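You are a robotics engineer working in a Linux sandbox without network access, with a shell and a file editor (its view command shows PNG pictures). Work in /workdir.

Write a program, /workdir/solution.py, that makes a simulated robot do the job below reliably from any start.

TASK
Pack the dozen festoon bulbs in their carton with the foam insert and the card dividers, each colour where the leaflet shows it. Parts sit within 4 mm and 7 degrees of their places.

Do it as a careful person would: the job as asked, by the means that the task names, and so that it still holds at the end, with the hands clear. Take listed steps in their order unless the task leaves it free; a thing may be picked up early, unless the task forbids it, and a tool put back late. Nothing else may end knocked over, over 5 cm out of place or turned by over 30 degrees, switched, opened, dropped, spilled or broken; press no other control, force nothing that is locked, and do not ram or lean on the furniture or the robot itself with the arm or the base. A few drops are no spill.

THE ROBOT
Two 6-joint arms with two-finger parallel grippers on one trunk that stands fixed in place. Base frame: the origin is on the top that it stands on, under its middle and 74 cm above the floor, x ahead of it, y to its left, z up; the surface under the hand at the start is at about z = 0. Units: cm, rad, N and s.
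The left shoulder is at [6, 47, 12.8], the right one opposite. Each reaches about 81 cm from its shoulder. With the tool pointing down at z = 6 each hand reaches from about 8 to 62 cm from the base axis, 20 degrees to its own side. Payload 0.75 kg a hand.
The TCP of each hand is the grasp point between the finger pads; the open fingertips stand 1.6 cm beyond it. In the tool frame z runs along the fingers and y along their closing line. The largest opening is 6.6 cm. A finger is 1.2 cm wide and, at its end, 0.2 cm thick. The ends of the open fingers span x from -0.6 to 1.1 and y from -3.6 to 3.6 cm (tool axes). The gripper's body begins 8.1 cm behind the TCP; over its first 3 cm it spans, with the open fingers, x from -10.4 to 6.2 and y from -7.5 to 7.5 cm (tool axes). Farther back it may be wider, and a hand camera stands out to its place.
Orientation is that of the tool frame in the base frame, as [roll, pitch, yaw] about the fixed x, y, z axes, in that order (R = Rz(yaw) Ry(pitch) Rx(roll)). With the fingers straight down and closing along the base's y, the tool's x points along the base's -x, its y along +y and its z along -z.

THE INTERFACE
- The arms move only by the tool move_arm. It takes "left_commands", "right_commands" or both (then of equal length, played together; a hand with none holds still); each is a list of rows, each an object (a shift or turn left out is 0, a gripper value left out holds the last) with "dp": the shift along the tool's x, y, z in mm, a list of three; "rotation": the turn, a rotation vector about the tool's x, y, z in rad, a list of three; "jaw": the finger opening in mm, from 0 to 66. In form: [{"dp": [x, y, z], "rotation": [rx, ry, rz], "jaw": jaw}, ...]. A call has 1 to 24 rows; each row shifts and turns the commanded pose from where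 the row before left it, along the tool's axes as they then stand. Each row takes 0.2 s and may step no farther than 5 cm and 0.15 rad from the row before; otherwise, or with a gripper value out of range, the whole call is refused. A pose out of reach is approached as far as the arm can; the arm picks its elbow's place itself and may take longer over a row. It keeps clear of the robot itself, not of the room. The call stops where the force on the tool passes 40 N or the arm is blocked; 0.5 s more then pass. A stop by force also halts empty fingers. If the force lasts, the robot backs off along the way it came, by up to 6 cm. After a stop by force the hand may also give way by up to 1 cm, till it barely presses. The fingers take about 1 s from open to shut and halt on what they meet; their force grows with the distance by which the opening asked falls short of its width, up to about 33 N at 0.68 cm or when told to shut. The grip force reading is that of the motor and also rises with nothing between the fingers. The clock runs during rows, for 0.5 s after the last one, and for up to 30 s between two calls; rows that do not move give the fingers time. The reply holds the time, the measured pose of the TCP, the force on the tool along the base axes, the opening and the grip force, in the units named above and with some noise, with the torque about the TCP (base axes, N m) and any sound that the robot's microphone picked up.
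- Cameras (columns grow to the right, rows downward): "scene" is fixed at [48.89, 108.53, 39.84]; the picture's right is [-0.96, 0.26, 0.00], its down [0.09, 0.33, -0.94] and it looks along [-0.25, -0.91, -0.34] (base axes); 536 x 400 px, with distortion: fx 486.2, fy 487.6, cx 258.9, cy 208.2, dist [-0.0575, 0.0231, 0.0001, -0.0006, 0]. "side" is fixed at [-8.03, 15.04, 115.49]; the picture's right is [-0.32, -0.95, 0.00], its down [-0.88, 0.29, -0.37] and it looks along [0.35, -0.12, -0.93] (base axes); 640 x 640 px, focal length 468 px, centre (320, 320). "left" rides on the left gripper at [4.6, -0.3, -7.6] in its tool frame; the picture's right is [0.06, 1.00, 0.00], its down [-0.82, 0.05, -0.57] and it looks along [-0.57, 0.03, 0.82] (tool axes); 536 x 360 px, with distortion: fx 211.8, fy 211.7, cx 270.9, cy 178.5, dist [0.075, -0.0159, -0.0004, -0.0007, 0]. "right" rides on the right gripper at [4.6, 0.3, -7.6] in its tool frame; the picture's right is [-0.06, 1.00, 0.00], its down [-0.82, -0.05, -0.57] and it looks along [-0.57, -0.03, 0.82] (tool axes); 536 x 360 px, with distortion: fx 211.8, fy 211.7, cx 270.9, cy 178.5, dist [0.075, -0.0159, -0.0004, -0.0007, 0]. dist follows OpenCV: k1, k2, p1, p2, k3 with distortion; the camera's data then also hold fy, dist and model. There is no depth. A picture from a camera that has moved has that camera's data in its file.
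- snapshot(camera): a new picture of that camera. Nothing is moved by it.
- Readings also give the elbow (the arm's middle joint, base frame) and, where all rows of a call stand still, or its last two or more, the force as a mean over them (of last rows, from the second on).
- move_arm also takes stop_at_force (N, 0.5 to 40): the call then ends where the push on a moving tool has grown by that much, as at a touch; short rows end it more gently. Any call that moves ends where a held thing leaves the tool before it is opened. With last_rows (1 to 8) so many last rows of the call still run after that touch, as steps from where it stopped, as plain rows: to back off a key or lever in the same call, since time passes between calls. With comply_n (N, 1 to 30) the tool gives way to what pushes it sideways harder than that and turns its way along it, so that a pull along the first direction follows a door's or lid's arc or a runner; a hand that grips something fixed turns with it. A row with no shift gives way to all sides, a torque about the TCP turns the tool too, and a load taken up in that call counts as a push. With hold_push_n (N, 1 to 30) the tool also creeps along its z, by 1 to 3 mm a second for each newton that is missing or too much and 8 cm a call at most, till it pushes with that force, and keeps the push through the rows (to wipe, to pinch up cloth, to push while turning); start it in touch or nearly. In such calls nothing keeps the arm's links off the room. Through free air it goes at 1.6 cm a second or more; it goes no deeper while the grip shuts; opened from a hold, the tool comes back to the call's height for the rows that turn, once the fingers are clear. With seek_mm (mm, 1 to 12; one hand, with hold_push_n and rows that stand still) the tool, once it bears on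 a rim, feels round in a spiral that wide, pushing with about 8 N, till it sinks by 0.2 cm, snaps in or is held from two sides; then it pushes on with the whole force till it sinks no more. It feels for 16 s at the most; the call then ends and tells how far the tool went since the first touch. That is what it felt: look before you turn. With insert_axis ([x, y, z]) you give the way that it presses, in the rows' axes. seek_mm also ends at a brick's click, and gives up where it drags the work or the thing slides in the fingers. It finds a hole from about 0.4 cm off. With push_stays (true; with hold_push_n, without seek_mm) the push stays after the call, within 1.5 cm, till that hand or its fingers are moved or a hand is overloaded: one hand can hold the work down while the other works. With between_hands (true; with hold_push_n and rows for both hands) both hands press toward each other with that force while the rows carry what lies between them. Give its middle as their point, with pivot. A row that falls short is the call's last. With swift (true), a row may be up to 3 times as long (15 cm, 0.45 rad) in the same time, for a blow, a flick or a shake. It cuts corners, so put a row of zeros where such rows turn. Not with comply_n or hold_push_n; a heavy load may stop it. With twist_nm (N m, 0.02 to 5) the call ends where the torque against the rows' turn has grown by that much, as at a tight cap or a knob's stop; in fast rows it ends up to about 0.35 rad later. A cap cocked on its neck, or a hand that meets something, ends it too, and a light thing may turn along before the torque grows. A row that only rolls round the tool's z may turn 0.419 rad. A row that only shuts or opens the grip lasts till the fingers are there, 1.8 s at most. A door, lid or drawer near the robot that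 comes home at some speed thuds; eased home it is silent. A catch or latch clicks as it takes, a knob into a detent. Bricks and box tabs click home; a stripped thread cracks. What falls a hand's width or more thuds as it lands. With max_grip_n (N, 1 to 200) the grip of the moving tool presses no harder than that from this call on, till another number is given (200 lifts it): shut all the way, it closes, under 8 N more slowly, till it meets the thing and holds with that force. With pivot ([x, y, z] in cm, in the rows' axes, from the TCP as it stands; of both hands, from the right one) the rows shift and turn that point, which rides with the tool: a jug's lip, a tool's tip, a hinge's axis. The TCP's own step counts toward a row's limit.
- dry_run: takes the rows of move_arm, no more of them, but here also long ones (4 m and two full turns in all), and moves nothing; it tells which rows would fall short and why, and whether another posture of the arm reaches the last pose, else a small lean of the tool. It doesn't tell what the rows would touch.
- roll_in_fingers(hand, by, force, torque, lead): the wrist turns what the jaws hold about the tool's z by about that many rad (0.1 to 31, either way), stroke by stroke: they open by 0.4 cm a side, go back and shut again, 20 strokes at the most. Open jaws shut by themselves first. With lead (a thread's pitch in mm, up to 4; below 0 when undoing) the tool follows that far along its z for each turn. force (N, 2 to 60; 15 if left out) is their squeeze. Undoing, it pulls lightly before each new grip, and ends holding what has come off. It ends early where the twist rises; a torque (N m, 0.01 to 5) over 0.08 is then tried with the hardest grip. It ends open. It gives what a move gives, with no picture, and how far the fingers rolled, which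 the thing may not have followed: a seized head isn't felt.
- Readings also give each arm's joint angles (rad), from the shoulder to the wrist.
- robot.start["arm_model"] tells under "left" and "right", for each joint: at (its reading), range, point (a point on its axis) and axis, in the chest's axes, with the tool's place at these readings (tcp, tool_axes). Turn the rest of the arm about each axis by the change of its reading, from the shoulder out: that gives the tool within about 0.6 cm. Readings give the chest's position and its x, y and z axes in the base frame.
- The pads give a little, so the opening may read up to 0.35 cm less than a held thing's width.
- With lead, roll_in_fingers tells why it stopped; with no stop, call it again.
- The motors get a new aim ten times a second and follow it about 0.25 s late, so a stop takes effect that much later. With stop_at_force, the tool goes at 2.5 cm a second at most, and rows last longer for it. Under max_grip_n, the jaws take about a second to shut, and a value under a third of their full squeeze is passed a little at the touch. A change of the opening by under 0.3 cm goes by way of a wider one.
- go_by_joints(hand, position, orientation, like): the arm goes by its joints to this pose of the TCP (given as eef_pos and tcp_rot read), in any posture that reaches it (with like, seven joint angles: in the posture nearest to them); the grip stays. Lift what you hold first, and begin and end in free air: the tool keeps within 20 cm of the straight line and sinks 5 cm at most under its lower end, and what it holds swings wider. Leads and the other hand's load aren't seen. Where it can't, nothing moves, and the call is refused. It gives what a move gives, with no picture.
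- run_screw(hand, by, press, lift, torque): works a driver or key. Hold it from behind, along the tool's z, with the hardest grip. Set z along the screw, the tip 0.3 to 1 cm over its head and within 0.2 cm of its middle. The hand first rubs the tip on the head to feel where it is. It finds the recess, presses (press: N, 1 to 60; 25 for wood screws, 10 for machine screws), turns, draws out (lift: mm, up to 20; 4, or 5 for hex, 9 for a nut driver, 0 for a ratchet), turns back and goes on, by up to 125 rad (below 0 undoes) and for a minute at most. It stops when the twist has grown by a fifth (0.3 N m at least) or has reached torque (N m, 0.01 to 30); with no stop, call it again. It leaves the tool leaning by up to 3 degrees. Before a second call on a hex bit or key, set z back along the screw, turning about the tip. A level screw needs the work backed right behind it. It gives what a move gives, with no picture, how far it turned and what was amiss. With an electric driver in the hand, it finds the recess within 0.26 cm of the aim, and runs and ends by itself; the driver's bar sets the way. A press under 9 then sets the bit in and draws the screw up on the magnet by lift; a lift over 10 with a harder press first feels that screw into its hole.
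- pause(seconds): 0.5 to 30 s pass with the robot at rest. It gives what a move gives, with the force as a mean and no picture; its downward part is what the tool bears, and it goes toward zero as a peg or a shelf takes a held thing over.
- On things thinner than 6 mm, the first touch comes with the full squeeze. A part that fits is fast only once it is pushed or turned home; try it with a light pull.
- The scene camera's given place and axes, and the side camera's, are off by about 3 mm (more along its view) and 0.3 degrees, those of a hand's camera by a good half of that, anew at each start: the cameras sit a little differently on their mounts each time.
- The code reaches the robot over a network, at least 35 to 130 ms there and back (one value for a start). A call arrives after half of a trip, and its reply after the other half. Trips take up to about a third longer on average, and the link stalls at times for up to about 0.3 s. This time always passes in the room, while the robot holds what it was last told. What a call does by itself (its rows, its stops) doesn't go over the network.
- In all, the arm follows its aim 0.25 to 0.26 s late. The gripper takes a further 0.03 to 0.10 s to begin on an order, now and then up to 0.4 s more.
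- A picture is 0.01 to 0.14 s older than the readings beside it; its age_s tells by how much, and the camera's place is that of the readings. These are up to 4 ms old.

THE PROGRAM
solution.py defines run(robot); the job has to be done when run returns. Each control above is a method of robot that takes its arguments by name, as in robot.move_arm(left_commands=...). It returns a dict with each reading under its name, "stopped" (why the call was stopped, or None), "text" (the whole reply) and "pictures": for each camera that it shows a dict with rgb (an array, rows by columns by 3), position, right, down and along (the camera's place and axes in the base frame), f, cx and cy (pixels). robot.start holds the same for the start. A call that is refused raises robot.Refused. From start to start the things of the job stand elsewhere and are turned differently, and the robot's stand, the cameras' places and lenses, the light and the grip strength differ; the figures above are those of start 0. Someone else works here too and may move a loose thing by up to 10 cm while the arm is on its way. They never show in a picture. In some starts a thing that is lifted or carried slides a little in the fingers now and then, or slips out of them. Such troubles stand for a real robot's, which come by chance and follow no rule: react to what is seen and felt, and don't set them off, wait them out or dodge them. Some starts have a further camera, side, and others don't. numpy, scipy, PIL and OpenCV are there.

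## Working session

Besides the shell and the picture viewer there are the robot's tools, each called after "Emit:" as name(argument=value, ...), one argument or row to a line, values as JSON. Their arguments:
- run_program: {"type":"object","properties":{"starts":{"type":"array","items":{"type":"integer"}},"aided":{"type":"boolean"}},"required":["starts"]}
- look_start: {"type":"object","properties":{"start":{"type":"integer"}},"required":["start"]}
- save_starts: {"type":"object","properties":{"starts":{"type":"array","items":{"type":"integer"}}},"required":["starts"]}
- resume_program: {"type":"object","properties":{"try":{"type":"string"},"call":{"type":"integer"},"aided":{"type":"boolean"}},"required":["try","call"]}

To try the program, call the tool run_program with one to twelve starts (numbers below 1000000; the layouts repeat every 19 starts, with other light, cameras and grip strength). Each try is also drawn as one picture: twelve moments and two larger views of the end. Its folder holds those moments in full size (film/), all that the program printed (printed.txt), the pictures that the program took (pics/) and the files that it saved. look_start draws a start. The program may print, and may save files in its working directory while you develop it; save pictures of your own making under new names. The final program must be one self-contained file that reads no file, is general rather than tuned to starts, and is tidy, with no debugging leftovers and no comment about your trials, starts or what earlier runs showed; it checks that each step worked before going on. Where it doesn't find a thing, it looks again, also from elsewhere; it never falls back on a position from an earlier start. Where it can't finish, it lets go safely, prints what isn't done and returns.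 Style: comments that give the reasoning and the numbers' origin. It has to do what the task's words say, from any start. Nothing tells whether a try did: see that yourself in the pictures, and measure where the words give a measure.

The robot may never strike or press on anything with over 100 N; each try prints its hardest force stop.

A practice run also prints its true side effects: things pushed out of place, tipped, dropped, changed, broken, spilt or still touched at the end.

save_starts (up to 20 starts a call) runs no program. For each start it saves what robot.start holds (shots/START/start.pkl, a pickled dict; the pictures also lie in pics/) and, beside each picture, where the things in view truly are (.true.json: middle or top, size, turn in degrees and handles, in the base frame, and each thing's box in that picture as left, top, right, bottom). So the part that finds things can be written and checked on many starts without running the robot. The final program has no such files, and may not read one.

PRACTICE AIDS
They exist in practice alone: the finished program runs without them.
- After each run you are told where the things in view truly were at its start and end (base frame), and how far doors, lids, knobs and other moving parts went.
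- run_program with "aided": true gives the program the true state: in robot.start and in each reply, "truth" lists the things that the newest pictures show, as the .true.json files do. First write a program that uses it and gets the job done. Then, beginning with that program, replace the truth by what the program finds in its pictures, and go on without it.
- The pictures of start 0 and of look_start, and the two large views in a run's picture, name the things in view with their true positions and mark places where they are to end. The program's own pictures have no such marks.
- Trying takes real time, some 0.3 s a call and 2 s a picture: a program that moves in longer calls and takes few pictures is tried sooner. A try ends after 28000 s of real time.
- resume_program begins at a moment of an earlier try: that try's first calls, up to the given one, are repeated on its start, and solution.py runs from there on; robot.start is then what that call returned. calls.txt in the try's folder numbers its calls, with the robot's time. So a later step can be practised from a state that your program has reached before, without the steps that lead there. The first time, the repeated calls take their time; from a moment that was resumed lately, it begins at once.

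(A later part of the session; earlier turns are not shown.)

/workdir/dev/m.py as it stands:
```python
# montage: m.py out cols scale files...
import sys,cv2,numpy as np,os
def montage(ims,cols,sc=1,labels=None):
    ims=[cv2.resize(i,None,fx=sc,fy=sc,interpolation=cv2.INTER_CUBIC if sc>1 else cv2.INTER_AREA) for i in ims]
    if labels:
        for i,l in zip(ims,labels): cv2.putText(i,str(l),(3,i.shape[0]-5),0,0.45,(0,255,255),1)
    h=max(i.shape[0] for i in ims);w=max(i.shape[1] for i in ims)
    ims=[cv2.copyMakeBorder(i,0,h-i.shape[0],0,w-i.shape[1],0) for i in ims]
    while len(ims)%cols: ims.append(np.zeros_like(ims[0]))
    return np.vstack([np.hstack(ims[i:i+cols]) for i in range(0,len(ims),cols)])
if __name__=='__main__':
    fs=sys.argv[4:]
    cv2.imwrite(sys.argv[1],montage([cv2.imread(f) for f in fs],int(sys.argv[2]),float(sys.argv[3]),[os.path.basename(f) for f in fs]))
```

```bash
cd /workdir; cat src/50_scene.py src/55_ways.py
```

```text
# ---------------------------------------------------------------------------
# Finding and following things
# ---------------------------------------------------------------------------


FIXED = (0,) * 6
FOUND = 0.42  # a model in the right place meets half of its edges or more, one in a wrong place a third


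def flat(shift, turn):
    """Doubts about a thing that lies on the table."""
    return [shift, shift, 0.02, 0.001, 0.001, turn]


class Scene:
    def __init__(self, robot):
        self.robot, self.belief, self.things = robot, Belief(), []
        self.left, self.right = self.arms = [Arm(robot, name, self.belief) for name in ("left", "right")]
        self.left.other, self.right.other = self.right, self.left
        self.cameras = {name: Thing(self.belief, name, None, None, View(picture).told, [0.3, 0.3, 0.6] + [0.006] * 3)
                        for name, picture in robot.start["pictures"].items() if name in ("scene", "side")}
        self.casts = {name: colour_cast(picture["rgb"]) for name, picture in robot.start["pictures"].items()}
        self.fixed = sorted(self.cameras, reverse=True)
        self.cameras.update(left=self.left.camera, right=self.right.camera)
        self.feet = self.add("robot", robot_base_shape([arm.shoulder for arm in self.arms]))
        self.bench = self.add("bench", furniture_shape())
        self.carton = self.add("carton", carton_shape(), self.bench)
        self.tray = self.add("tray", tray_shape(), self.bench, np.eye(4), flat(0.2, 0.008))
        self.rack = Thing(self.belief, "rack", None, self.bench, np.eye(4), flat(0.2, 0.008))
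        self.cards = [self.add("long divider" if k < 2 else "short divider", card_shape(LONG if k < 2 else SHORT),
                               self.rack, frame([0, y, RACK_FLOOR]), [0.1, 0.04, 0.02, 0.03, 0.001, 0.004])
                      for k, y in enumerate(RACK_Y)]
        self.leaflet = self.add("leaflet", leaflet_shape(), self.bench, frame([30, 0, 0]))
        self.foam = Thing(self.belief, "foam insert", foam_shape())

    def add(self, *description):
        self.things.append(Thing(self.belief, *description))
        return self.things[-1]

    def picture(self, name, taken=None):
        view = View((taken or self.robot.snapshot(camera=name))["pictures"][name], self.casts[name])
        view.camera = self.cameras[name]
        if view.camera.parent:
            view.camera.parent.fingers.shape.blot_out(view, inv(view.camera.pose()) @ view.camera.parent.pose())
        return view

    def fit(self, views, things):
        """Correct the belief by these things' edges. Gives, for each thing that is in view, the
        share of its edges that was met. One that does not count as FOUND is left out of the fit."""
        everything = self.things + [arm.fingers for arm in self.arms]
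        things, shares = list(things), {}

        def shape_in(view, thing):
            if thing.parent is view.camera.parent and thing not in self.things or thing in things:
                # The own fingers tell how the camera sits on its hand.
                return thing.shape.seen_from((inv(thing.pose()) @ view.camera.pose())[:3, 3])
            return thing.shape.as_cover()

        def poses_at(state):
            cameras = inv([view.camera.pose(state) for view in views])
            return cameras[:, None] @ np.array([thing.pose(state) for thing in everything])

        for view in views:  # lens and light shift the edges a little, and differently in each picture
            self.belief.doubt(view.camera.slot, [0.005] * 3 + [0.0003] * 3)
        while things:
            sights = [(view, [shape_in(view, thing) for thing in everything]) for view in views]
            mean, cov, tally = align(sights, poses_at, self.belief.mean, self.belief.cov)
            tally = {thing: tally[:, everything.index(thing)].sum(0) for thing in things}
            shares.update({thing: met / count for thing, (met, count) in tally.items() if count >= 8})
            things = [thing for thing, (met, count) in tally.items() if met >= FOUND * count]
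            if len(things) == len(tally):
                self.belief.mean, self.belief.cov = mean, cov
                break
        return shares

    def best_of(self, trials):
        """Run each trial from the same belief, and keep the outcome of the one that scores best.
        A later one has to be clearly better; none is run after a score of 0.8."""
        before, best = (self.belief.mean, self.belief.cov), (-1,)
        for trial in trials:
            self.belief.mean, self.belief.cov = (array.copy() for array in before)
            score = trial()
            if score > best[0] + 0.07:
                best = score, self.belief.mean, self.belief.cov
            if score > 0.8:
                break
        score, self.belief.mean, self.belief.cov = best
        return score

    def landmarks(self, *more):
        return [thing for thing in dict.fromkeys([self.carton, self.tray, self.foam, *self.cards, *more])
                if thing in self.things]

    def refit(self, views, part, doubts, about=np.eye(4)):
        """Fit a part that may have moved by any of the doubts, in the axes `about` of its own frame.
        Gives the share of its edges that was met."""
        moves = np.array([six_of(about @ small_move(step) @ inv(about)) for step in 1e-4 * np.eye(6)]).T / 1e-4

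        def trial(sigmas):
            self.belief.cov[part.slot, part.slot] += (moves * sigmas) @ (moves * sigmas).T
            return self.fit(views, self.landmarks(part)).get(part, 0)

        return self.best_of(functools.partial(trial, sigmas) for sigmas in doubts)

    def spot_bench(self, views):
        """Put the carton and the racked dividers where their outline covers the most brown."""
        solid = Shape()
        solid.box(-CARTON_OUT + 2 * Z, CARTON_OUT + RIM * Z)
        solid.box([-SHORT[0], RACK_Y[0], 2], [SHORT[0], RACK_Y[-1], 5])
        probes = []
        for view in views:
            pixels = np.mgrid[4:view.free.shape[1]:7, 4:view.free.shape[0]:7].reshape(2, -1).T
            pixels = pixels[view.shows(pixels)]
            camera = view.camera.pose()
            probes.append((camera[:3, 3], apply(camera, 300 * view.rays(pixels)), cardness(sample(view.rgb, pixels)) - 0.5))

        def cover(place):
            return sum(brown[solid.hides(eye - place, ends - place)].sum() for eye, ends, brown in probes)

        best = max(itertools.product(range(18, 52, 3), range(-24, 25, 3), [0]), key=cover)
        best = max(best + np.mgrid[-2:3, -2:3, :1].reshape(3, -1).T, key=cover)
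        self.bench.put(None, frame(best), [1.5, 1.5, 0, 0, 0, 0.05])

    def spot_foam(self, views):
        """Put the foam where its top's edges match best in these pictures, laid flat on its plane."""
        cell = 0.25
        ground = np.mgrid[5:75:cell, 5:85:cell, FOAM[2]:FOAM[2] + 1][..., 0].transpose(1, 2, 0)
        slopes = 0
        for view in views:
            points = apply(inv(view.camera.pose()), ground)
            pixels = view.project(points)
            light = cv2.GaussianBlur(np.log(sample(view.rgb, pixels).min(2) + 30), (0, 0), 1)
            slope = np.stack(np.gradient(light), -1) * (view.shows(pixels) & (points[..., 2] > 1))[..., None]
            slopes = slopes + np.float32(cv2.GaussianBlur(slope / (norm(slope, axis=2, keepdims=True) + 0.03), (0, 0), 1.2))
        edges = foam_shape().edges
        half, found = int(16 / cell), []
        for yaw in np.arange(60) * np.pi / 60:
            axes = rot(Z * yaw)
            pattern = np.zeros((2 * half + 1, 2 * half + 1, 2), np.float32)
            spots = np.int32(np.round(edges[:, :3] @ axes[:2].T / cell)) + half
            np.add.at(pattern, tuple(spots.T), -edges[:, 6:9] @ axes[:2].T / len(edges))
            match = cv2.matchTemplate(slopes, pattern, cv2.TM_CCORR)
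            row, column = np.unravel_index(match.argmax(), match.shape)
            found.append((match.max(), frame(ground[row + half, column + half] * [1, 1, 0], axes)))
        if self.foam not in self.things:
            self.things.append(self.foam)
        self.foam.put(None, max(found, key=lambda pair: pair[0])[1], flat(0.8, 0.05))

    def spot_leaflet(self, views):
        """Put the leaflet where it is brightest inside its rim, compared with outside."""
        rim = self.leaflet.shape.edges[::10]
        probes = np.array([rim[:, :3] + way * rim[:, 6:9] for way in (-0.8, 0.8, 2)])
        lean = rot(-Y * np.pi / 3)
        poses = self.bench.pose() @ np.array([frame([x, y, 0.5], rot(Z * yaw) @ lean) for x, y, yaw in itertools.product(
            range(12, 25), range(-14, 18), np.linspace(-0.2, 0.2, 9))])
        contrast = 0
        for view in views:
            seen = inv(view.camera.pose()) @ poses
            pixels = view.project(probes @ seen[:, None, :3, :3].swapaxes(2, 3) + seen[:, None, None, :3, 3])
            light = np.log(sample(view.rgb.min(2), pixels) + 20)
            step = np.tanh(4 * (light[:, 0] - light[:, 1:].max(1)))
            contrast = contrast + ((step - 0.2) * view.shows(pixels).all(1)).sum(1)
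        self.leaflet.put(self.bench, poses[contrast.argmax()], [0.6] * 3 + [0.025] * 3)
        # The sheet is no precise part, so nothing else is corrected by it.
        kept = self.belief.mean.copy(), self.belief.cov.copy()
        share = self.fit(views, [self.leaflet]).get(self.leaflet, 0)
        found = inv(self.bench.pose()) @ self.leaflet.pose()
        self.belief.mean, self.belief.cov = kept
        self.leaflet.put(self.bench, self.bench.pose() @ found, FIXED)
        return share

    def sees(self, view, points, size, camera=None, spare=()):
        """Which balls of this size round these points the camera sees, from its place or another."""
        camera = view.camera.pose() if camera is None else camera
        seen = apply(inv(camera), points)
        around = seen[:, None] + size * np.array([X, -X, Y, -Y])
        clear = view.shows(view.project(around)).all(1) & (seen[:, 2] > 3)
        for thing in self.things:
            if thing not in spare:
                back = inv(thing.pose())
                clear &= ~thing.shape.hides(apply(back, camera[:3, 3]), apply(back, points))
        return clear

    def colours_at(self, view, points):
        pixels = view.project(apply(inv(view.camera.pose()), points))
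        return glassness(sample(view.rgb, pixels)) * view.shows(pixels)[..., None]

    def read_chart(self, view):
        """The colours in the leaflet's view from above, far row first, or None."""
        dots = np.array([[row, column, 0] for row in (1, 0, -1) for column in (1.5, 0.5, -0.5, -1.5)]) * CHART_PITCH
        shifts = np.mgrid[-2:2.1:0.2, -2:2.1:0.2, :1].reshape(3, -1).T
        spots = CHART + shifts[:, None, None] + dots[:, None] + 0.45 * np.array([X, -X, Y, -Y])
        shown = self.colours_at(view, apply(self.leaflet.pose(), spots)).mean(2)
        shown = shown[shown.max(2).sum(1).argmax()]
        return shown.argmax(1).tolist() if shown.max(1).min() > 0.7 else None

    @property
    def bulbs(self):
        return [thing for thing in self.things if isinstance(thing.shape, BulbShape)]

    def loose_bulbs(self):
        return [bulb for bulb in self.bulbs if bulb.parent is self.bench]

    def spot_bulbs(self, view):
        """Bring the list of loose bulbs up to date with a picture from a hand."""
        camera, bench = view.camera.pose(), self.bench.pose()
        for bulb in self.loose_bulbs():
            probes = bulb.pose()[:3, 3] + np.r_[np.eye(3), -np.eye(3)]
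            if (self.sees(view, probes, 0.5, spare=[bulb]).all()
                    and self.colours_at(view, probes)[:, bulb.shape.colour].mean() < 0.25):
                self.forget(bulb)
        for colour, ray, angle in find_globes(view):
            way = GLOBE / np.sin(angle)
            centre, ray = apply(camera, ray * way), camera[:3, :3] @ ray
            place = apply(inv(bench), centre)
            if way > 42 or not 0.5 < centre[2] < 8 or place[1] > 45 or (abs(place) < CARTON_OUT + 1)[:2].all():
                continue
            bulb = next((bulb for bulb in self.bulbs if bulb.shape.colour == colour
                         and norm(bulb.pose()[:3, 3] - centre) < 4.4), None)
            if bulb is None:
                bulb = self.add(COLOURS[colour] + " bulb", BulbShape(colour), self.bench)
            elif bulb.parent is not self.bench or way > bulb.seen_from and norm(np.cross(bulb.pose()[:3, 3] - centre, ray)) < 1:
                continue
            bulb.seen_from, axes = way, np.eye(3)
            if centre[2] < 3.9:  # halfway between a lying and a standing bulb's height
                lying = [rot(Z * yaw) @ rot(Y * LYING) for yaw in np.arange(72) * np.pi / 36]
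                neck = np.array([[0, side, -along] for side in (-1, 0, 1) for along in (2.4, 2.9)])
                axes = max(lying, key=lambda axes: self.colours_at(view, centre + neck @ axes.T)[:, colour].sum())
            height = GLOBE if centre[2] < 3.9 else STEM + 0.1
            bulb.put(self.bench, frame(centre + ray * (height - centre[2]) / ray[2], axes), FIXED)

    def forget(self, part):
        """It is no longer known where the part is."""
        part.put(None, np.eye(4), FIXED)
        self.things = [thing for thing in self.things if thing is not part]

    # Room to move

    def clearance(self, arm, spare=(), stops=(), floor=-np.inf):
        """A function that gives, for joints and an opening, the least gap between the arm, with
        what it holds, and everything but the spared things. The other arm counts where it is and
        at its coming stops."""
        others = [(thing.shape, inv(thing.pose())) for thing in self.things if thing not in (*spare, arm.held)]
        partner = np.vstack([arm.other.balls(joints) for joints in (arm.other.joints, *stops)])
        load = arm.held.shape.skin() if arm.held else np.zeros((0, 4))
        in_hand = inv(arm.pose()) @ arm.held.pose() if arm.held else np.eye(4)

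        def gap(joints, opening=None):
            carried = np.c_[apply(arm.pose(None, joints) @ in_hand, load[:, :3]), load[:, 3]]
            balls = np.r_[arm.balls(joints, opening), carried]
            gaps = [(shape.distance(apply(back, balls[:, :3])) - balls[:, 3]).min() for shape, back in others]
            gaps.append((balls[:, 2] - balls[:, 3]).min() - floor)
            pairs = [(balls[13:], balls[:5])] + [(balls, partner)] * (arm.other not in spare)
            return min(gaps + [(cdist(a[:, :3], b[:, :3]) - a[:, 3:] - b[:, 3]).min() - 1.5 for a, b in pairs])

        return gap

    def travel(self, arm, pose):
        """Take the tool to a pose by the shortest way that keeps clear of everything, and above
        the bulbs' height, since someone may have moved one."""
        gap, ends = self.clearance(arm, floor=STEM + GLOBE), [arm.joints, arm.solve(pose)]
        tight = [(arm.pose(None, joints)[:3, 3], gap(joints)) for joints in ends]
        nodes = list(ends)
        for joints, pull, height in itertools.product(np.linspace(*ends, 5), (0, 0.4, 1), (0, 5, 11, 18)):
            drawn_in = joints + pull * (arm.home - joints) * [0, 1, 1, 1, 1, 0]
            nodes += [arm.inverse(raised(arm.forward(drawn_in)[0], height))]
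        nodes += [np.r_[arm.home[:5], joints[5]] for joints in ends]
        nodes = np.array(ends + [joints for joints in nodes[2:] if arm.allows(joints)])

        @functools.lru_cache(None)
        def free(a, b):
            # 2.5 cm of room, except close to an end that has less.
            for joints in np.linspace(nodes[a], nodes[b], int(abs(nodes[b] - nodes[a]).max() / 0.03) + 3)[1:]:
                place = arm.pose(None, joints)[:3, 3]
                if gap(joints) < min(2.5, *(least - 0.3 + 0.2 * norm(place - end) for end, least in tight)):
                    return False
            return True

        lengths = cdist(nodes, nodes, w=[1, 1, 1, 0.3, 0.3, 0.1]) + 0.1
        while True:
            previous, route = dijkstra(lengths, indices=0, return_predecessors=True)[1], [1]
            if previous[1] < 0:
                raise Trouble(f"the {arm.name} arm finds no free way")
            while route[0]:
                route.insert(0, previous[route[0]])
            blocked = next((leg for leg in zip(route, route[1:]) if not free(*leg)), None)
            if not blocked:
                break
            lengths[blocked] = np.inf
        for node in route[1:]:
            arm.swing(nodes[node])

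    def viewpoints(self, arm, target, options, stops=()):
        """The free poses from which the hand's camera sees the target past its fingers.
        An option is a heading, a lean and a distance."""
        gap = self.clearance(arm, stops=stops, floor=STEM + GLOBE)
        for heading, lean, distance in options:
            axes = tool_axes(heading, lean)
            pose = frame(target - axes @ (arm.mount[:3, 3] + distance * rot(-0.22 * Y) @ Z), axes)
            joints = arm.solve(pose)
            if arm.allows(joints) and gap(joints) > 3:
                yield pose
```

```bash
cd /workdir; cat src/60_hands.py
```

```text
# ---------------------------------------------------------------------------
# Taking a part, lowering it into its place and letting go
# ---------------------------------------------------------------------------

OPEN = 6.6
CARRY = RIM + 2  # the height of a carried part's lowest point


def grip_at(point, axes, reach):
    """The tool's pose when this point lies between the pads, `reach` behind the fingertips."""
    return frame(point, axes) @ frame([-PAD_X, 0, reach - TIP_Z])


def backed(pose, way):
    return pose @ frame(-way * Z)


def fingertips(opening):
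    return np.array([[PAD_X, side * opening / 2, TIP_Z] for side in (-1, 1)])


class Hands(Scene):
    def __init__(self, robot):
        super().__init__(robot)
        self.site = Thing(self.belief, "site")  # where the held part is to end

    def workable(self, arm, gap, poses, opening):
        """The least gap at these poses; below 0 also if one is out of reach."""
        least = np.inf
        for joints in map(arm.solve, poses):
            least = min(least, gap(joints, opening) if arm.allows(joints) else -9)
            if least < -0.5:
                break
        return least

    def watch(self, worker, heading, poses):
        """Put the idle hand where its camera looks into the carton, clear of the other hand's poses.
        A hand's own camera sees a card only edge on, and a bulb nearly from above."""
        arm, stops = worker.other, [worker.solve(pose) for pose in poses]
        headings = np.sign(worker.shoulder[1]) * (heading + np.array([0, 0.2, -0.2, 0.4, 0.7]))
        options = [(heading, lean, way) for way in (34, 39, 46) for heading in headings for lean in (0.85, 0.7)]
        pose = next(self.viewpoints(arm, apply(self.bench.pose(), 7 * Z), options, stops), arm.pose(None, arm.home))
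        if norm(arm.miss(pose, [0 * Z, 9 * X])) > 2:
            self.travel(arm, pose)

    def take(self, arm, part, grip, opening, depth, doubts):
        """Grip a part, whose near side lies `depth` behind the fingertips, and lift it.
        It is looked at again at each stop, as someone may move it."""
        self.travel(arm, arm.leant(backed(part.pose() @ grip, 10)))
        for way in (depth + 0.8, 0, 0):
            view = self.picture(arm.name)
            if way and part in self.bulbs:
                self.spot_bulbs(view)
            if part not in self.things or self.refit([view], part, [doubts]) < (0.7 if part is self.foam else FOUND):
                self.forget(part)
                raise Trouble(f"the {part.name} is not where it was")
            if way and self.workable(arm, self.clearance(arm, [part]), [part.pose() @ grip], opening) < -0.3:
                raise Trouble(f"there is no room to grip the {part.name}")
            arm.steer(arm.leant(backed(part.pose() @ grip, way)), fingertips(opening), 0.2 if way else 0.11)
            if way:
                arm.jaws(opening)
        # Glass and foam are held firmly enough by well under the full 33 N.
        arm.jaws(0, 14 if part in self.bulbs else 20)
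        part.put(arm, part.pose(), FIXED)
        arm.held = part
        self.check_hold(arm)
        self.refit([self.picture(arm.name)], part, [[0.07, 0.1, 0.07, 0.02, 0.005, 0.015]], inv(part.pose()) @ arm.pose())
        self.rise(arm)
        self.check_hold(arm)

    def check_hold(self, arm):
        # The pads give: a card reads 0.2, the foam 3.4 and a globe 4.3.
        part = arm.held
        if not 0.8 * part.shape.thickness - 0.16 < arm.opening < part.shape.thickness + 0.6:
            arm.held = None
            self.forget(part)
            raise Trouble(f"the {part.name} is not between the fingers")

    def rise(self, arm):
        """Straight up, slowly at first, until the held part or the fingers are above the carton."""
        lowest = apply(arm.held.pose(), arm.held.shape.feet) if arm.held else apply(arm.pose(), fingertips(arm.opening)) - 3 * Z
        start, way = arm.pose(), CARRY + 0.3 - lowest[:, 2].min()
        for height, pace in ((min(way - 1, 4), 1), (way, 1.8)):
            if height > 0.5:
                arm.slide(arm.leant(raised(start, height)), pace, free=height == way)

    def track(self, arm, alone=False):
        """Look at the held part, which may have slid or turned between the pads."""
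        self.check_hold(arm)
        part, views = arm.held, [self.picture(hand.name) for hand in ([arm] if alone else [arm, arm.other])]
        doubts = [[0.02, 0.01, 0.02, 0.003, 0.004, 0.003], [0.4, 0.02, 0.6, 0.02, 0.1, 0.02]]
        return self.refit(views, part, doubts, inv(part.pose()) @ arm.pose() @ frame([PAD_X, 0, 0.6]))

    def aim(self, arm, height, twist=FIXED):
        """The tool's pose that holds the part at this height above its site, moved by the twist."""
        return raised(self.site.pose() @ small_move(twist), height) @ inv(arm.held.pose()) @ arm.pose()

    def hold(self, arm, height, tolerance, twist=FIXED):
        feet = apply(inv(arm.pose()) @ arm.held.pose(), arm.held.shape.feet)
        arm.steer(self.aim(arm, height, twist), feet, tolerance)

    def sink(self, arm, pose):
        """Go down in short steps, and stop where the hand stays 0.5 cm behind: it then presses
        with about 12 N. Tells whether it got there."""
        start = arm.pose()
        change = six_of(inv(start) @ pose)
        count = int(norm(change[:3]) / 0.65) + 1
        for share in np.arange(1, count + 1) / count:
            step = start @ small_move(share * change)
            arm.slide(step, free=False)
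            if arm.pose()[2, 3] - step[2, 3] > 0.5:
                arm.slide(raised(arm.pose(), -0.1), free=False)
                return False
        return True

    def proud(self, part):
        """By how much the part's highest foot is above its site."""
        return apply(inv(self.site.pose()) @ part.pose(), part.shape.feet)[:, 2].max() - part.shape.feet[0][2]

    def let_go(self, arm, opening):
        part, arm.held = arm.held, None
        part.put(self.bench, self.site.pose(), FIXED)
        arm.jaws(opening)
        self.rise(arm)
        arm.jaws(OPEN)

    def check_seat(self, part, doubts, play):
        """Look whether the part is on its site; from then on it counts as part of the carton."""
        part.put(self.bench, self.site.pose(), FIXED)
        if self.refit([self.picture(arm.name) for arm in self.arms], part, doubts) < FOUND:
            self.forget(part)
            raise Trouble(f"the {part.name} is not to be seen in its place")
        off = inv(self.site.pose()) @ part.pose()
        if self.proud(part) > 0.35 or norm(off[:2, 3]) > play or norm(six_of(off)[3:]) > 0.1:
            raise Trouble(f"the {part.name} is not home")
        part.parent = self.carton

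    def recover(self):
        """After a step that failed, bring both hands into free air with what they still hold."""
        for arm in self.arms:
            if arm.held:
                arm.send([STILL] * 5)  # empty fingers need a second to shut
                with contextlib.suppress(Trouble):
                    self.check_hold(arm)
            if not arm.held and arm.opening < OPEN - 0.5:
                arm.jaws(arm.opening + 0.5)
            self.rise(arm)
            if not arm.held and arm.opening < OPEN - 0.2:
                arm.jaws(OPEN)

    def persist(self, step, *details, tries=6):
        """Repeat a step until it tells that its part is in place."""
        for _ in range(tries):
            try:
                self.recover()
                if step(*details):
                    return
            except Trouble as trouble:
                print(f"Trying again: {trouble}.")
        raise Trouble(f"no success in {tries} tries")
```

```bash
cd /workdir; cat src/70_job.py; cat dev/hook.py dev/state.py dev/lib1.py dev/build.sh
```

```text
# ---------------------------------------------------------------------------
# The job, in the leaflet's order
# ---------------------------------------------------------------------------

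FOAM_TOP = FLOOR + FOAM[2]
DIVIDER_TOP = FOAM_TOP + SHORT[2]


def globe_grip(centre, heading, lean, roll):
    return grip_at(centre, tool_axes(heading, lean) @ rot(X * roll), 1.0)


class Job(Hands):
    def find_bench(self):
        """Find the carton with its rack, tray and leaflet, and calibrate both arms on them."""
        views = [self.picture(name, self.robot.start) for name in self.fixed + ["left", "right"]]
        self.spot_bench(views)
        fresh = self.belief.mean.copy(), self.belief.cov.copy()

        def trial(order):
            for view in order:
                self.fit([view], self.landmarks())
            shares = self.fit(order, self.landmarks())
            return np.mean([shares.get(thing, 0) for thing in self.landmarks() + [self.carton] * 4]) - 0.1

        for heading, way in ((0.9, 38), (0.6, 42), (1.3, 42)):
            for arm in self.arms:
                side = np.sign(arm.shoulder[1])
                options = itertools.product([-side * heading], (0.55, 0.7, 0.85), (way, way + 6))
                for pose in itertools.islice(self.viewpoints(arm, apply(self.bench.pose(), 9 * side * Y), options), 1):
                    self.travel(arm, pose)
            views = [self.picture(name) for name in self.fixed + ["left", "right"]]
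            self.spot_bench(views)
            if self.best_of(functools.partial(trial, views[k:] + views[:k]) for k in (-1, -2, 0)) > 0.5:
                self.spot_leaflet(views)
                return
            self.belief.mean, self.belief.cov = (array.copy() for array in fresh)
        raise Trouble("the carton was not found")

    def find_chart(self):
        """Read the colours off the leaflet until two views agree, since a bulb may stand before it."""
        arm, readings = self.right, []
        options = [(heading, lean, way) for way in (27, 33) for lean in (0.3, 0.1, 0.5) for heading in (0.7, 0.2, 1.1)]
        for pose in self.viewpoints(arm, apply(self.leaflet.pose(), CHART), options):
            self.travel(arm, pose)
            view = self.picture(arm.name)
            self.fit([view], self.landmarks())
            self.spot_bulbs(view)
            chart = self.read_chart(view)
            if chart in readings:
                return chart
            if chart:
                readings.append(chart)
            else:
                self.spot_leaflet([view] + [self.picture(name) for name in self.fixed + ["left"]])
        raise Trouble("the leaflet could not be read")

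    def choose(self, arm, part, grips, goals, opening):
        """The first of the grips (in the part's frame), and a goal for it, that the arm can make."""
        gap = self.clearance(arm, (part, arm.other))
        for room, grip, goal in itertools.product((0.5, 0.05), grips, goals):
            poses = [raised(pose, height) @ grip for pose in (part.pose(), goal) for height in (0, CARRY - pose[2, 3])]
            if self.workable(arm, gap, poses, opening) > room:
                return grip, goal, poses
        return None

    # The foam

    def find_foam(self):
        arm, bench = self.left, self.bench.pose()
        views = [self.picture(name) for name in self.fixed]
        for search in (None, [5, 48, 0], [-5, 60, 0], [20, 40, 0]):
            self.spot_foam(views)
            target = self.foam.pose()[:3, 3] if search is None else apply(bench, search)
            options = itertools.product((0, -0.6, 0.6), (0.1, 0.3, -0.2, 0.5), [30 if search is None else 38])
            for pose in itertools.islice(self.viewpoints(arm, target, options), 1):
                self.travel(arm, pose)
            view = self.picture(arm.name)
            for evidence in (views, [view]):
                self.spot_foam(evidence)
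                if self.fit([view], self.landmarks()).get(self.foam, 0) > 0.75:
                    return
            views = [self.picture(name) for name in self.fixed]
        self.forget(self.foam)
        raise Trouble("the foam insert was not found")

    def pack_foam(self):
        arm, foam = self.left, self.foam
        if not arm.held:
            if foam not in self.things:
                self.find_foam()
            grips = [grip_at([a * PITCH, b * PITCH, FOAM[2]], tool_axes(heading), 1.1)
                     for b in (0, -1, 1) for a in (0, -1, 1) for heading in (-np.pi / 2, np.pi / 2)]
            goals = [self.bench.pose() @ frame(FLOOR * Z, rot(Z * turn)) for turn in (-np.pi / 2, np.pi / 2)]
            plan = self.choose(arm, foam, grips, goals, 4.8)
            if not plan:
                raise Trouble("the foam insert is out of reach")
            self.site.put(self.carton, plan[1], FIXED)
            self.watch(arm, 1.3, plan[2])
            self.take(arm, foam, plan[0], 5.5, 1.1, flat(0.1, 0.01))
        # It has only 0.19 cm of play to each wall. So it goes in tilted: one corner enters well
        # inside, then moves out to its two walls, which leaves nearly twice the play for the rest.
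        a, b, _ = np.sign(apply(inv(self.site.pose()), arm.shoulder))
        corner, tilt, rim = np.array([a, b, 0, 0, 0, 0]), np.array([0, 0, 0, -0.07 * b, 0.052 * a, 0]), RIM - FLOOR
        self.travel(arm, self.aim(arm, rim + 2.2, tilt - 0.3 * corner))
        self.track(arm)
        self.hold(arm, rim + 0.65, 0.2, tilt - 0.3 * corner)
        self.track(arm)
        self.hold(arm, rim + 0.55, 0.12, tilt + 0.08 * corner)
        through = self.sink(arm, self.aim(arm, rim - 0.7, tilt + 0.1 * corner)) and self.sink(arm, self.aim(arm, rim - 2))
        self.track(arm)
        if not through or self.proud(foam) > rim - 0.8:
            raise Trouble("the foam insert caught on the carton's rim")
        self.sink(arm, self.aim(arm, 0))
        self.let_go(arm, 4.8)
        self.check_seat(foam, [flat(0.12, 0.008), [0.15, 0.15, 0.8, 0.06, 0.06, 0.01]], 0.4)
        return True

    # The dividers

    def slot(self, index):
        """Where a divider belongs: two long ones in the foam's grooves, three short ones across them."""
        middle = self.bench.pose() @ frame((inv(self.bench.pose()) @ self.foam.pose())[:3, 3] * X)
        if index < 2:
            return middle @ frame([(0.5 - index) * PITCH, 0, FOAM_TOP - GROOVE_DEPTH], rot(-Z * np.pi / 2))
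        return middle @ frame([0, (index - 3) * PITCH, FOAM_TOP])

    def take_card(self, index):
        """The left hand cannot always reach the farthest slot. It then leaves the card in the
        nearest one, and the right hand takes it on from there."""
        card, long = self.cards[index], index < 2
        if card not in self.things:
            raise Trouble(f"the {card.name} was lost")
        # The fingers go between the slots, where there is room for them in the carton.
        tops = [[-a * PITCH, 0, LONG[2]] for a in (0.5, 1.5)] if long else [SHORT * Z]
        grips = [grip_at(top, tool_axes(0, lean), 2.0) for top in tops for lean in (0.3, 0.45, 0.55)]
        in_carton = norm((inv(self.bench.pose()) @ card.pose())[:2, 3]) < CARTON_IN[1]
        for arm, slot in [(self.left, index), (self.right, index)] + [(self.left, 4)] * (not long and not in_carton):
            plan = self.choose(arm, card, grips, [self.slot(slot)], 1.6)
            if plan:
                self.site.put(self.carton, plan[1], FIXED)
                self.watch(arm, 0.8 if long else 1.3, plan[2])
                self.take(arm, card, plan[0], 1.6, 2.0, [0.05, 0.02, 0, 0.01, 0, 0])
                return arm
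        raise Trouble(f"the {card.name} is out of reach")

    def pack_card(self, index):
        card = self.cards[index]
        arm = card.parent if card.parent in self.arms else self.take_card(index)
        seat = (inv(self.bench.pose()) @ self.site.pose())[2, 3]
        mouth = (FOAM_TOP if index < 2 else DIVIDER_TOP) - seat
        # Askew by 0.25 rad, its ends pass the rim with 0.45 cm or more to spare, instead of 0.19.
        askew = max(([0, 0, 0, 0, 0, turn] for turn in (-0.25, 0.25)), key=lambda twist: arm.solve(self.aim(arm, 0, twist))[2])
        self.travel(arm, self.aim(arm, CARRY - seat, askew))
        self.track(arm)
        self.hold(arm, RIM + 0.6 - seat, 0.2, askew)
        if not self.sink(arm, self.aim(arm, max(mouth + 0.65, RIM - 2 - seat), askew)):
            raise Trouble(f"the {card.name} caught on the carton's rim")
        self.hold(arm, mouth + 0.65, 0.2)
        self.track(arm)
        self.hold(arm, mouth + 0.35, 0.1)
        self.sink(arm, self.aim(arm, 0))
        self.track(arm)
        if self.proud(card) > 0.6 * mouth:
            raise Trouble(f"the {card.name} did not enter its slot")
        self.let_go(arm, 1.6)
        for part in [self.foam] + self.cards[:index]:  # they may have been pushed about within their play
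            self.belief.doubt(part.slot, [0.04, 0.04, 0, 0, 0, 0.002])
        self.check_seat(card, [[0.12, 0.08, 0.02, 0.02, 0.001, 0.006], [0.2, 0.2, 0.8, 0.05, 0.06, 0.01]], 0.45)
        return norm(self.site.pose()[:3, 3] - self.slot(index)[:3, 3]) < 1

    # The bulbs

    def survey(self, wanted):
        """Look round with the right hand until loose bulbs of all these colours are known."""
        arm, bench = self.right, self.bench.pose()

        def missing():
            return Counter(wanted) - Counter(bulb.shape.colour for bulb in self.loose_bulbs())

        def covered(camera):
            return self.sees(view, unseen, 2, camera) & (norm(unseen - camera[:3, 3], axis=1) < 37)

        if not missing():
            return
        self.travel(self.left, self.left.pose(None, self.left.home))
        unseen = apply(bench, np.mgrid[-36:WALL_AHEAD:3, WALL_RIGHT + 3:28:3, 4:5].reshape(3, -1).T)
        unseen = np.r_[unseen, unseen]  # each place gets two chances
        gap = self.clearance(arm)
        poses = [bench @ frame([x, y, 22], tool_axes(heading, lean)) for x, y, heading, lean in itertools.product(
            range(-24, 25, 8), range(-44, 9, 13), (-0.8, 0, 1.57), (0, 0.35))]
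        poses = [pose for pose in poses if self.workable(arm, gap, [pose], OPEN) > 3]
        for _ in range(16):
            view = self.picture(arm.name)
            self.fit([view], self.landmarks())
            self.spot_bulbs(view)
            if not missing():
                return
            seen = np.flatnonzero(covered(view.camera.pose()))
            unseen = np.delete(unseen, seen[np.unique(unseen[seen], axis=0, return_index=True)[1]], axis=0)
            self.travel(arm, poses.pop(np.argmax([covered(pose @ arm.mount).sum() for pose in poses])))

    def strain(self, arm, pose):
        """A small penalty for a twisted wrist, in cm of room."""
        return abs(arm.solve(pose)) @ [0, 0, 0, 0.15, 0, 0.05]

    def bulb_grips(self, arm, bulb, tilts, opening):
        """Grips round the globe, for all headings and these leans and rolls, each with its merit."""
        gap, place = self.clearance(arm, (bulb, arm.other)), bulb.pose()
        for heading, (lean, roll) in itertools.product(np.arange(24) * np.pi / 12, tilts):
            pose = globe_grip(place[:3, 3], heading, lean, roll)
            cap = -place[:3, 2] @ pose[:3, :3]
            if abs(cap[1]) < 0.33 and cap[2] > 0.1:  # the pads stay off the neck
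                stops = (arm.leant(stop) for stop in (backed(pose, 3), raised(pose, 4)))
                room = self.workable(arm, gap, itertools.chain([pose], stops), opening)
                # Leant by 0.35 rad to the bulb, the hand's camera sees the cap past the globe.
                if room > 0.15:
                    yield min(room, 1.2) - self.strain(arm, pose) - abs(cap[0] - 0.35) - 2 * abs(cap[1]), bulb, inv(place) @ pose

    def turned_for_cell(self, arm, grip, cell):
        """The bulb's pose in its cell, or None, and how far above that the fingers have to let go.
        They fit beside it only along a diagonal, and only until the cap is about 1 cm in its hole."""
        in_cell = [bulb for bulb in self.bulbs if norm((bulb.pose()[:3, 3] - apply(self.foam.pose(), cell))[:2]) < 3]
        gap, options = self.clearance(arm, (*in_cell, self.foam, arm.other)), [(np.inf, None, np.inf)]
        for diagonal in np.arange(1, 8, 2) * np.pi / 4:
            goal = self.foam.pose() @ frame(cell, rot(Z * (diagonal - np.arctan2(grip[1, 1], grip[0, 1]))))
            for height in (3.3, 1.9, 1.75, 1.6, 1.45):
                if self.workable(arm, gap, [raised(goal, height) @ grip], 4.9) < 0:
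                    break
                if height < 2:
                    options.append((height + self.strain(arm, goal @ grip), goal, height))
        return min(options, key=lambda option: option[0])[1:]

    def turned_for_table(self, arm, bulb, grip):
        """A pose in which the bulb can be stood on a free place that the right hand reaches well, or None."""
        gap, bench = self.clearance(arm, (bulb, arm.other)), self.bench.pose()
        spots = apply(bench, np.mgrid[-24:WALL_AHEAD - 8:3, WALL_RIGHT + 10:10:3, 1:2].reshape(3, -1).T)
        free = np.min([thing.shape.distance(apply(inv(thing.pose()), spots))
                       for thing in self.things if thing not in (self.bench, bulb)], axis=0)
        merit = np.minimum(free, 9) - 0.2 * abs(norm((spots - self.right.shoulder)[:, :2], axis=1) - 38)
        for spot in spots[free > 4.5][np.argsort(-merit[free > 4.5])][:60:2]:
            goals = [frame(spot + (STEM - 1) * Z, bench[:3, :3] @ rot(Z * turn)) for turn in np.arange(12) * np.pi / 6]
            for goal in sorted(goals, key=lambda goal: self.strain(arm, goal @ grip)):
                if self.workable(arm, gap, [raised(goal, height) @ grip for height in (2, CARRY)], OPEN) > 1.9 \
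                        and arm.allows(arm.solve(goal @ grip)):
                    return goal
        return None

    def take_bulb(self, colour, cell):
        """Take the handiest bulb of this colour. One that lies, or that cannot be gripped as its
        cell needs it, is bound for a free place on the table first."""
        bulbs = [bulb for bulb in self.loose_bulbs() if bulb.shape.colour == colour]
        standing = [bulb for bulb in bulbs if bulb.pose()[2, 2] > 0.97]
        plain = list(itertools.product((0.2, 0.35, 0.5, 0.65), [0]))
        rolled = list(itertools.product((-0.2, 0.05, 0.2, 0.35, 0.5), (0, -0.1, 0.1, -0.2, 0.2)))
        any_way = list(itertools.product(np.arange(-0.9, 0.91, 0.15), (0, -0.15, 0.15, -0.3, 0.3)))
        for arm, tilts, drop in ((self.right, plain, 1.65), (self.right, rolled, 2), (self.right, any_way, 0), (self.left, any_way, 0)):
            if drop:
                tilts = [tilt for tilt in tilts if self.turned_for_cell(arm, globe_grip(0 * Z, 0, *tilt), cell)[1] < drop]
            options = [option for bulb in (standing if drop else bulbs) for option in self.bulb_grips(arm, bulb, tilts, 5.5)]
            for _, bulb, grip in sorted(options, key=lambda option: -option[0])[:8]:
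                goal = self.turned_for_cell(arm, grip, cell)[0] if drop else self.turned_for_table(arm, bulb, grip)
                if goal is not None:
                    self.site.put(self.foam if drop else self.bench, goal, FIXED)
                    self.watch(arm, 1.0, [raised(pose, height) @ grip for pose in (bulb.pose(), goal) for height in (0, 10)])
                    self.take(arm, bulb, grip, 5.5, 3.2, [0.3] * 3 + [0 if bulb in standing else 0.08] * 2 + [0])
                    return arm
        raise Trouble(f"no {COLOURS[colour]} bulb is within reach")

    def stand_bulb(self, arm):
        bulb = arm.held
        goal = self.turned_for_table(arm, bulb, inv(bulb.pose()) @ arm.pose())
        if goal is None:
            raise Trouble(f"there is no place to put down the {bulb.name}")
        self.site.put(self.bench, goal, FIXED)
        self.travel(arm, self.aim(arm, CARRY))
        self.hold(arm, 1.2, 0.3)
        self.track(arm)
        self.hold(arm, 0.6, 0.2)
        self.sink(arm, self.aim(arm, -0.1))
        self.let_go(arm, OPEN)

    def pack_bulb(self, colours, cell):
        """Put a bulb of the first of the colours that are still wanted into this cell."""
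        arm = next((arm for arm in self.arms if arm.held), None)
        if not arm:
            self.survey(colours)
            arm = self.take_bulb(colours[0], cell)
        bulb = arm.held
        goal, height = self.turned_for_cell(arm, inv(bulb.pose()) @ arm.pose(), cell)
        if goal is None or self.site.parent is self.bench:
            self.stand_bulb(arm)
            return False
        self.site.put(self.foam, goal, FIXED)
        self.travel(arm, arm.leant(self.aim(arm, CARRY - FLOOR)))
        self.track(arm)
        self.hold(arm, FOAM[2] + 0.7, 0.25)
        self.track(arm, alone=True)
        self.hold(arm, FOAM[2] + 0.3, 0.08)
        self.sink(arm, self.aim(arm, height))
        self.track(arm, alone=True)
        if self.proud(bulb) > FOAM[2] - 0.25 or angle_between(bulb.pose()[:3, 2], self.site.pose()[:3, 2]) > 0.15:
            raise Trouble(f"the {bulb.name} did not enter its hole")
        self.let_go(arm, 4.9)  # it slides down the rest of the hole
        self.check_seat(bulb, [[0.2, 0.2, 0.1, 0, 0, 0], [0.5, 0.5, 1.5, 0, 0, 0]], 0.7)
        bulb.put(self.carton, bulb.pose(), FIXED)
        return True

    def steps(self, chart):
        """What there is to do, each with the method that does it and its details."""
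        yield "the foam insert", self.pack_foam
        for index, card in enumerate(self.cards):
            yield f"a {card.name}", self.pack_card, index
        for index, (row, column) in enumerate(itertools.product((1, 0, -1), (1.5, 0.5, -0.5, -1.5))):
            side = np.sign((inv(self.bench.pose()) @ self.foam.pose())[1, 0])  # the foam may lie either way round
            yield f"a {COLOURS[chart[index]]} bulb", self.pack_bulb, chart[index:], [side * column * PITCH, -side * row * PITCH, STEM]


def run(robot):
    job = Job(robot)
    job.find_bench()
    for what, *step in job.steps(job.find_chart()):
        try:
            job.persist(*step)
        except Trouble as trouble:
            print(f"Not packed: {what}: {trouble}.")
            if "bulb" not in what or job.right.held:
                break
    job.recover()
    for arm in job.arms:
        job.travel(arm, arm.pose(None, arm.home))


# ===== DEV HOOK (not in the final program) =====
import time as _time, traceback as _tb, pickle as _pk, os as _os
np.set_printoptions(precision=2,suppress=True,linewidth=200)
_L=open('log.txt','w',buffering=1);_N=[0];_LAST={};_T0=_time.time()
def log(*a): print(_N[0],' '.join(' '.join(map(str,a)).split()).replace('[ ','['),file=_L)
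def _draw(view,shapes,poses,sc=2):
    im=cv2.resize(view.rgb[:,:,::-1].clip(0,255).astype('u1'),None,fx=sc,fy=sc,interpolation=cv2.INTER_CUBIC)
    for k,s in enumerate(shapes):
        if not len(s.edges): continue
        P,px,n,look,ol=visible_edges(view,shapes,poses,k,5)
        if not len(P): continue
        w,su=edge_candidates(view,px,n,look,ol,6);m=(su*np.exp(-.5*(w/.7)**2)).max(1)
        for p,a in zip(px,m): cv2.circle(im,tuple((((p+.5)*sc-.5)*16).astype(int).tolist()),20,(0,255,0) if a>.12 else (255,0,255),-1,cv2.LINE_AA,4)
    return im
_align=align
def align(sights,poses_at,mean,cov):
    r=_align(sights,poses_at,mean,cov);_LAST.setdefault('a',(sights,poses_at(r[0])));return r
def _six(T):
    s=six_of(T);s[3:]=Rotation.from_matrix(T[:3,:3]).as_euler('xyz',degrees=True);return s
_fit=Scene.fit
def _s6(T): return ' '.join('%.2f'%x for x in _six(T)[:3])+' / '+' '.join('%.1f'%x for x in _six(T)[3:])
def _f(self,views,things,*a,**k):
    _LAST.pop('a',None);rel=lambda t:inv(self.bench.pose())@t.pose()
    watch=[m.held for m in self.arms if m.held]or[x for x in [views[0].camera.parent] if x]+[t for t in things if hasattr(t.shape,'colour')][:1];b=[rel(x) for x in watch]
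    if _LAST.get('n')!=_N[0]: _LAST['n']=_N[0];open(f'st{_N[0]}.z','wb').write(dump_state(self))
    r=_fit(self,views,things,*a,**k)
    log('FIT','+'.join(v.camera.name[:2] for v in views),' '.join(f'{t.name[:2]}{100*r[t]:.0f}' for t in self.things if t in r),*[f'| {x.name[:5]} {_s6(rel(x))} d{rel(x)[:3,3]-p[:3,3]} {np.degrees(norm(six_of(inv(p)@rel(x))[3:])):.1f}' for x,p in zip(watch,b)])
    if 'a' in _LAST:
        for (v,shp),p in zip(*_LAST['a']): cv2.imwrite(f'o{_N[0]:04d}_{v.camera.name}.jpg',_draw(v,shp,p),[1,85])
    return r
Scene.fit=_f
def _trace(cls,name):
    f=getattr(cls,name)
    def g(self,*a,**k):
        log('>',name,*[x.name if hasattr(x,'name') else x for x in a if hasattr(x,'name') or isinstance(x,(int,float,str))],'t=%.0f'%(_time.time()-_T0))
        try:
            r=f(self,*a,**k)
            if name=='sink' and not r: log('BLOCKED')
            if name=='check_seat': log('SEAT',a[0].name,_s6(inv(self.site.pose())@a[0].pose()))
            return r
        except Trouble as e: log('TROUBLE in',name,e);raise
    setattr(cls,name,g)
for _n in [n for n in [*vars(Job),*vars(Hands)] if n[0]!='_' and n not in('strain','slot','proud','aim','workable','check_hold','bulb_grips','turned_for_cell','steps','persist','track') and callable(getattr(Job,n))]+['travel']: _trace(Job,_n)
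_track=Job.track
def _t(self,arm,*a,**k):
    p=arm.held;b=inv(arm.pose())@p.pose();r=_track(self,arm,*a,**k);d=inv(arm.pose())@p.pose()@inv(b)
    log('TRACK' if norm(d[:3,3])<.25 and norm(six_of(d)[3:])<.04 else 'SLID',p.name,'%.2f'%r,_s6(d),'proud %.2f'%self.proud(p));return r
Job.track=_t
_steer=Arm.steer
def _s(self,pose,points,*a,**k):
    n=_N[0];r=_steer(self,pose,np.array(points),*a,**k);m=self.miss(pose,points);log('steer',_N[0]-n,'miss',m.mean(0),'max %.2f'%norm(m,axis=1).max(),'F',self.force);return r
Arm.steer=_s
_follow=Arm.follow
def _fo(self,path,*a,**k):
    _follow(self,path,*a,**k);log('  mv',self.name,len(path),'dq',(path[-1]-self.joints)*1e3,'dp',self.forward(path[-1])[0][:3,3]-self.forward(self.joints)[0][:3,3],'F',self.force,'w',self.opening)
Arm.follow=_fo
class _Robot:
    def __init__(s,r): s.r=r;s.start=r.start;s.Refused=r.Refused;s.rec=[]
    def __getattr__(s,n):
        def f(**k):
            r=getattr(s.r,n)(**k);_N[0]+=1;s.rec.append((n,k,{a:b for a,b in r.items() if a!='pictures'}))
            ex=[l for l in r['text'].split('\n') if not l.startswith(('left','right','chest','clock'))] if n!='snapshot' else []
            if ex or r.get('stopped'): log('!!',r.get('stopped'),ex)
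            if n=='move_arm' and any('jaw' in x for h in('left','right') for x in k.get(h+'_commands',[])): log('jaw',[(r[h+'_gripper_width'],r[h+'_gripper_force']) for h in('left','right') if h+'_commands' in k])
            return r
        return f
_init=Scene.__init__
def _i(self,robot): _LAST['job']=self;_init(self,robot)
Scene.__init__=_i
_run=run
def run(robot):
    R=_Robot(robot);_pk.dump(dict(robot.start),open('start.pkl','wb'))
    try: _run(R)
    except Exception: print(_tb.format_exc()[-900:]);log(_tb.format_exc())
    j=_LAST['job']
    for t in j.things: log('END',t.name,_six(inv(j.bench.pose())@t.pose()))
    log('bench',_six(j.bench.pose()));_pk.dump(R.rec,open('rec.pkl','wb'));print('calls',_N[0],'real %.0f s'%(_time.time()-_T0))


import pickle as _pk, zlib as _zl
def _fixed_things(J): return [J.left,J.right,J.left.camera,J.right.camera,J.left.fingers,J.right.fingers,J.feet,J.bench,J.carton,J.tray,J.rack,*J.cards,J.leaflet,J.foam,J.site,*[J.cameras[n] for n in J.fixed]]
def dump_state(J):
    A=_fixed_things(J)+J.bulbs;ix=lambda t:None if t is None else A.index(t);k=np.flatnonzero(np.diag(J.belief.cov))
    return _zl.compress(_pk.dumps(dict(mean=J.belief.mean,k=k,cov=J.belief.cov[np.ix_(k,k)],things=[ix(t) for t in J.things],
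      arms=[(a.joints,a.aim,a.bias,a.opening,ix(a.held)) for a in J.arms],all=[(ix(t.parent),t.base,t.slot,getattr(t.shape,'colour',None)) for t in A[2:]])))
def load_state(J,z):
    d=_pk.loads(_zl.decompress(z));A=_fixed_things(J)
    for p,b,s,c in d['all'][len(A)-2:]: A.append(Thing(J.belief,COLOURS[c]+' bulb',BulbShape(c)));A[-1].seen_from=25
    for t,(p,b,s,c) in zip(A[2:],d['all']): t.parent,t.base,t.slot=None if p is None else A[p],b,s
    for a,(q,aim,bias,w,h) in zip(J.arms,d['arms']): a.joints,a.aim,a.bias,a.opening,a.held=q,aim,bias,w,None if h is None else A[h]
    J.things=[A[k] for k in d['things']];J.belief.mean=d['mean'];J.belief.cov=np.zeros((len(d['mean']),)*2);J.belief.cov[np.ix_(d['k'],d['k'])]=d['cov']
import sys,time;sys.path.insert(0,'/workdir/dev')
from g import *
from m import montage
import glob as _g
open('/tmp/all.py','w').write(_s:=''.join(open(f).read() for f in sorted(_g.glob('/workdir/src/*.py'))));exec(compile(_s,'/tmp/all.py','exec'))
np.set_printoptions(precision=3,suppress=True,linewidth=170)
def draw(view,shapes,poses,sc=2):
    im=cv2.resize(view.rgb[:,:,::-1].clip(0,255).astype('u1'),None,fx=sc,fy=sc,interpolation=cv2.INTER_CUBIC)
    for k,s in enumerate(shapes):
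        if not len(s.edges): continue
        P,px,n,look,ol=visible_edges(view,shapes,poses,k,5)
        if not len(P): continue
        w,su=edge_candidates(view,px,n,look,ol,6);m=(su*np.exp(-.5*(w/.7)**2)).max(1)
        for p,a in zip(px,m): cv2.circle(im,tuple((((p+.5)*sc-.5)*16).astype(int).tolist()),14,(0,255,0) if a>.12 else (255,0,255),-1,cv2.LINE_AA,4)
    cv2.drawContours(im,[(c*sc).astype('i4') for c in cv2.findContours(view.free,1,1)[0]],-1,(255,128,0),1)
    return im
IMS=[]
_align=align
def align(sights,poses_at,mean,cov):
    r=_align(sights,poses_at,mean,cov)
    if DRAW:
        for (v,shp),p in zip(sights,poses_at(r[0])): IMS.append(draw(v,shp,p,DRAW))
    return r
DRAW=0
class Fake:
    class Refused(Exception): pass
    def __init__(s,i): s.start=start(i)
def sh(d): return ' '.join(f'{t.name[:2]}{v:.2f}' for t,v in d.items())
exec(open('/workdir/dev/state.py').read())
def at(run,n):
    """the job just before the fit at call n of a run, and the views taken for it"""
    d=glob.glob(f'/workdir/runs/{run}')[0];R=Fake(0);R.start=pickle.load(open(d+'/start.pkl','rb'));J=Job(R);load_state(J,open(f'{d}/st{n}.z','rb').read());V=[]
    while (fs:=glob.glob(f'{d}/pics/{n:03d}_*.png')) and n:
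        name=fs[0].split('_')[-1][:-4];V.insert(0,J.picture(name,{'pictures':{name:loadpic(fs[0])}}));n-=1
    return J,V
#!/bin/bash
cd /workdir; cat src/*.py > solution.py; [ "$1" = final ] || cat dev/state.py dev/hook.py >> solution.py; python3 -m py_compile solution.py && wc -l solution.py
```

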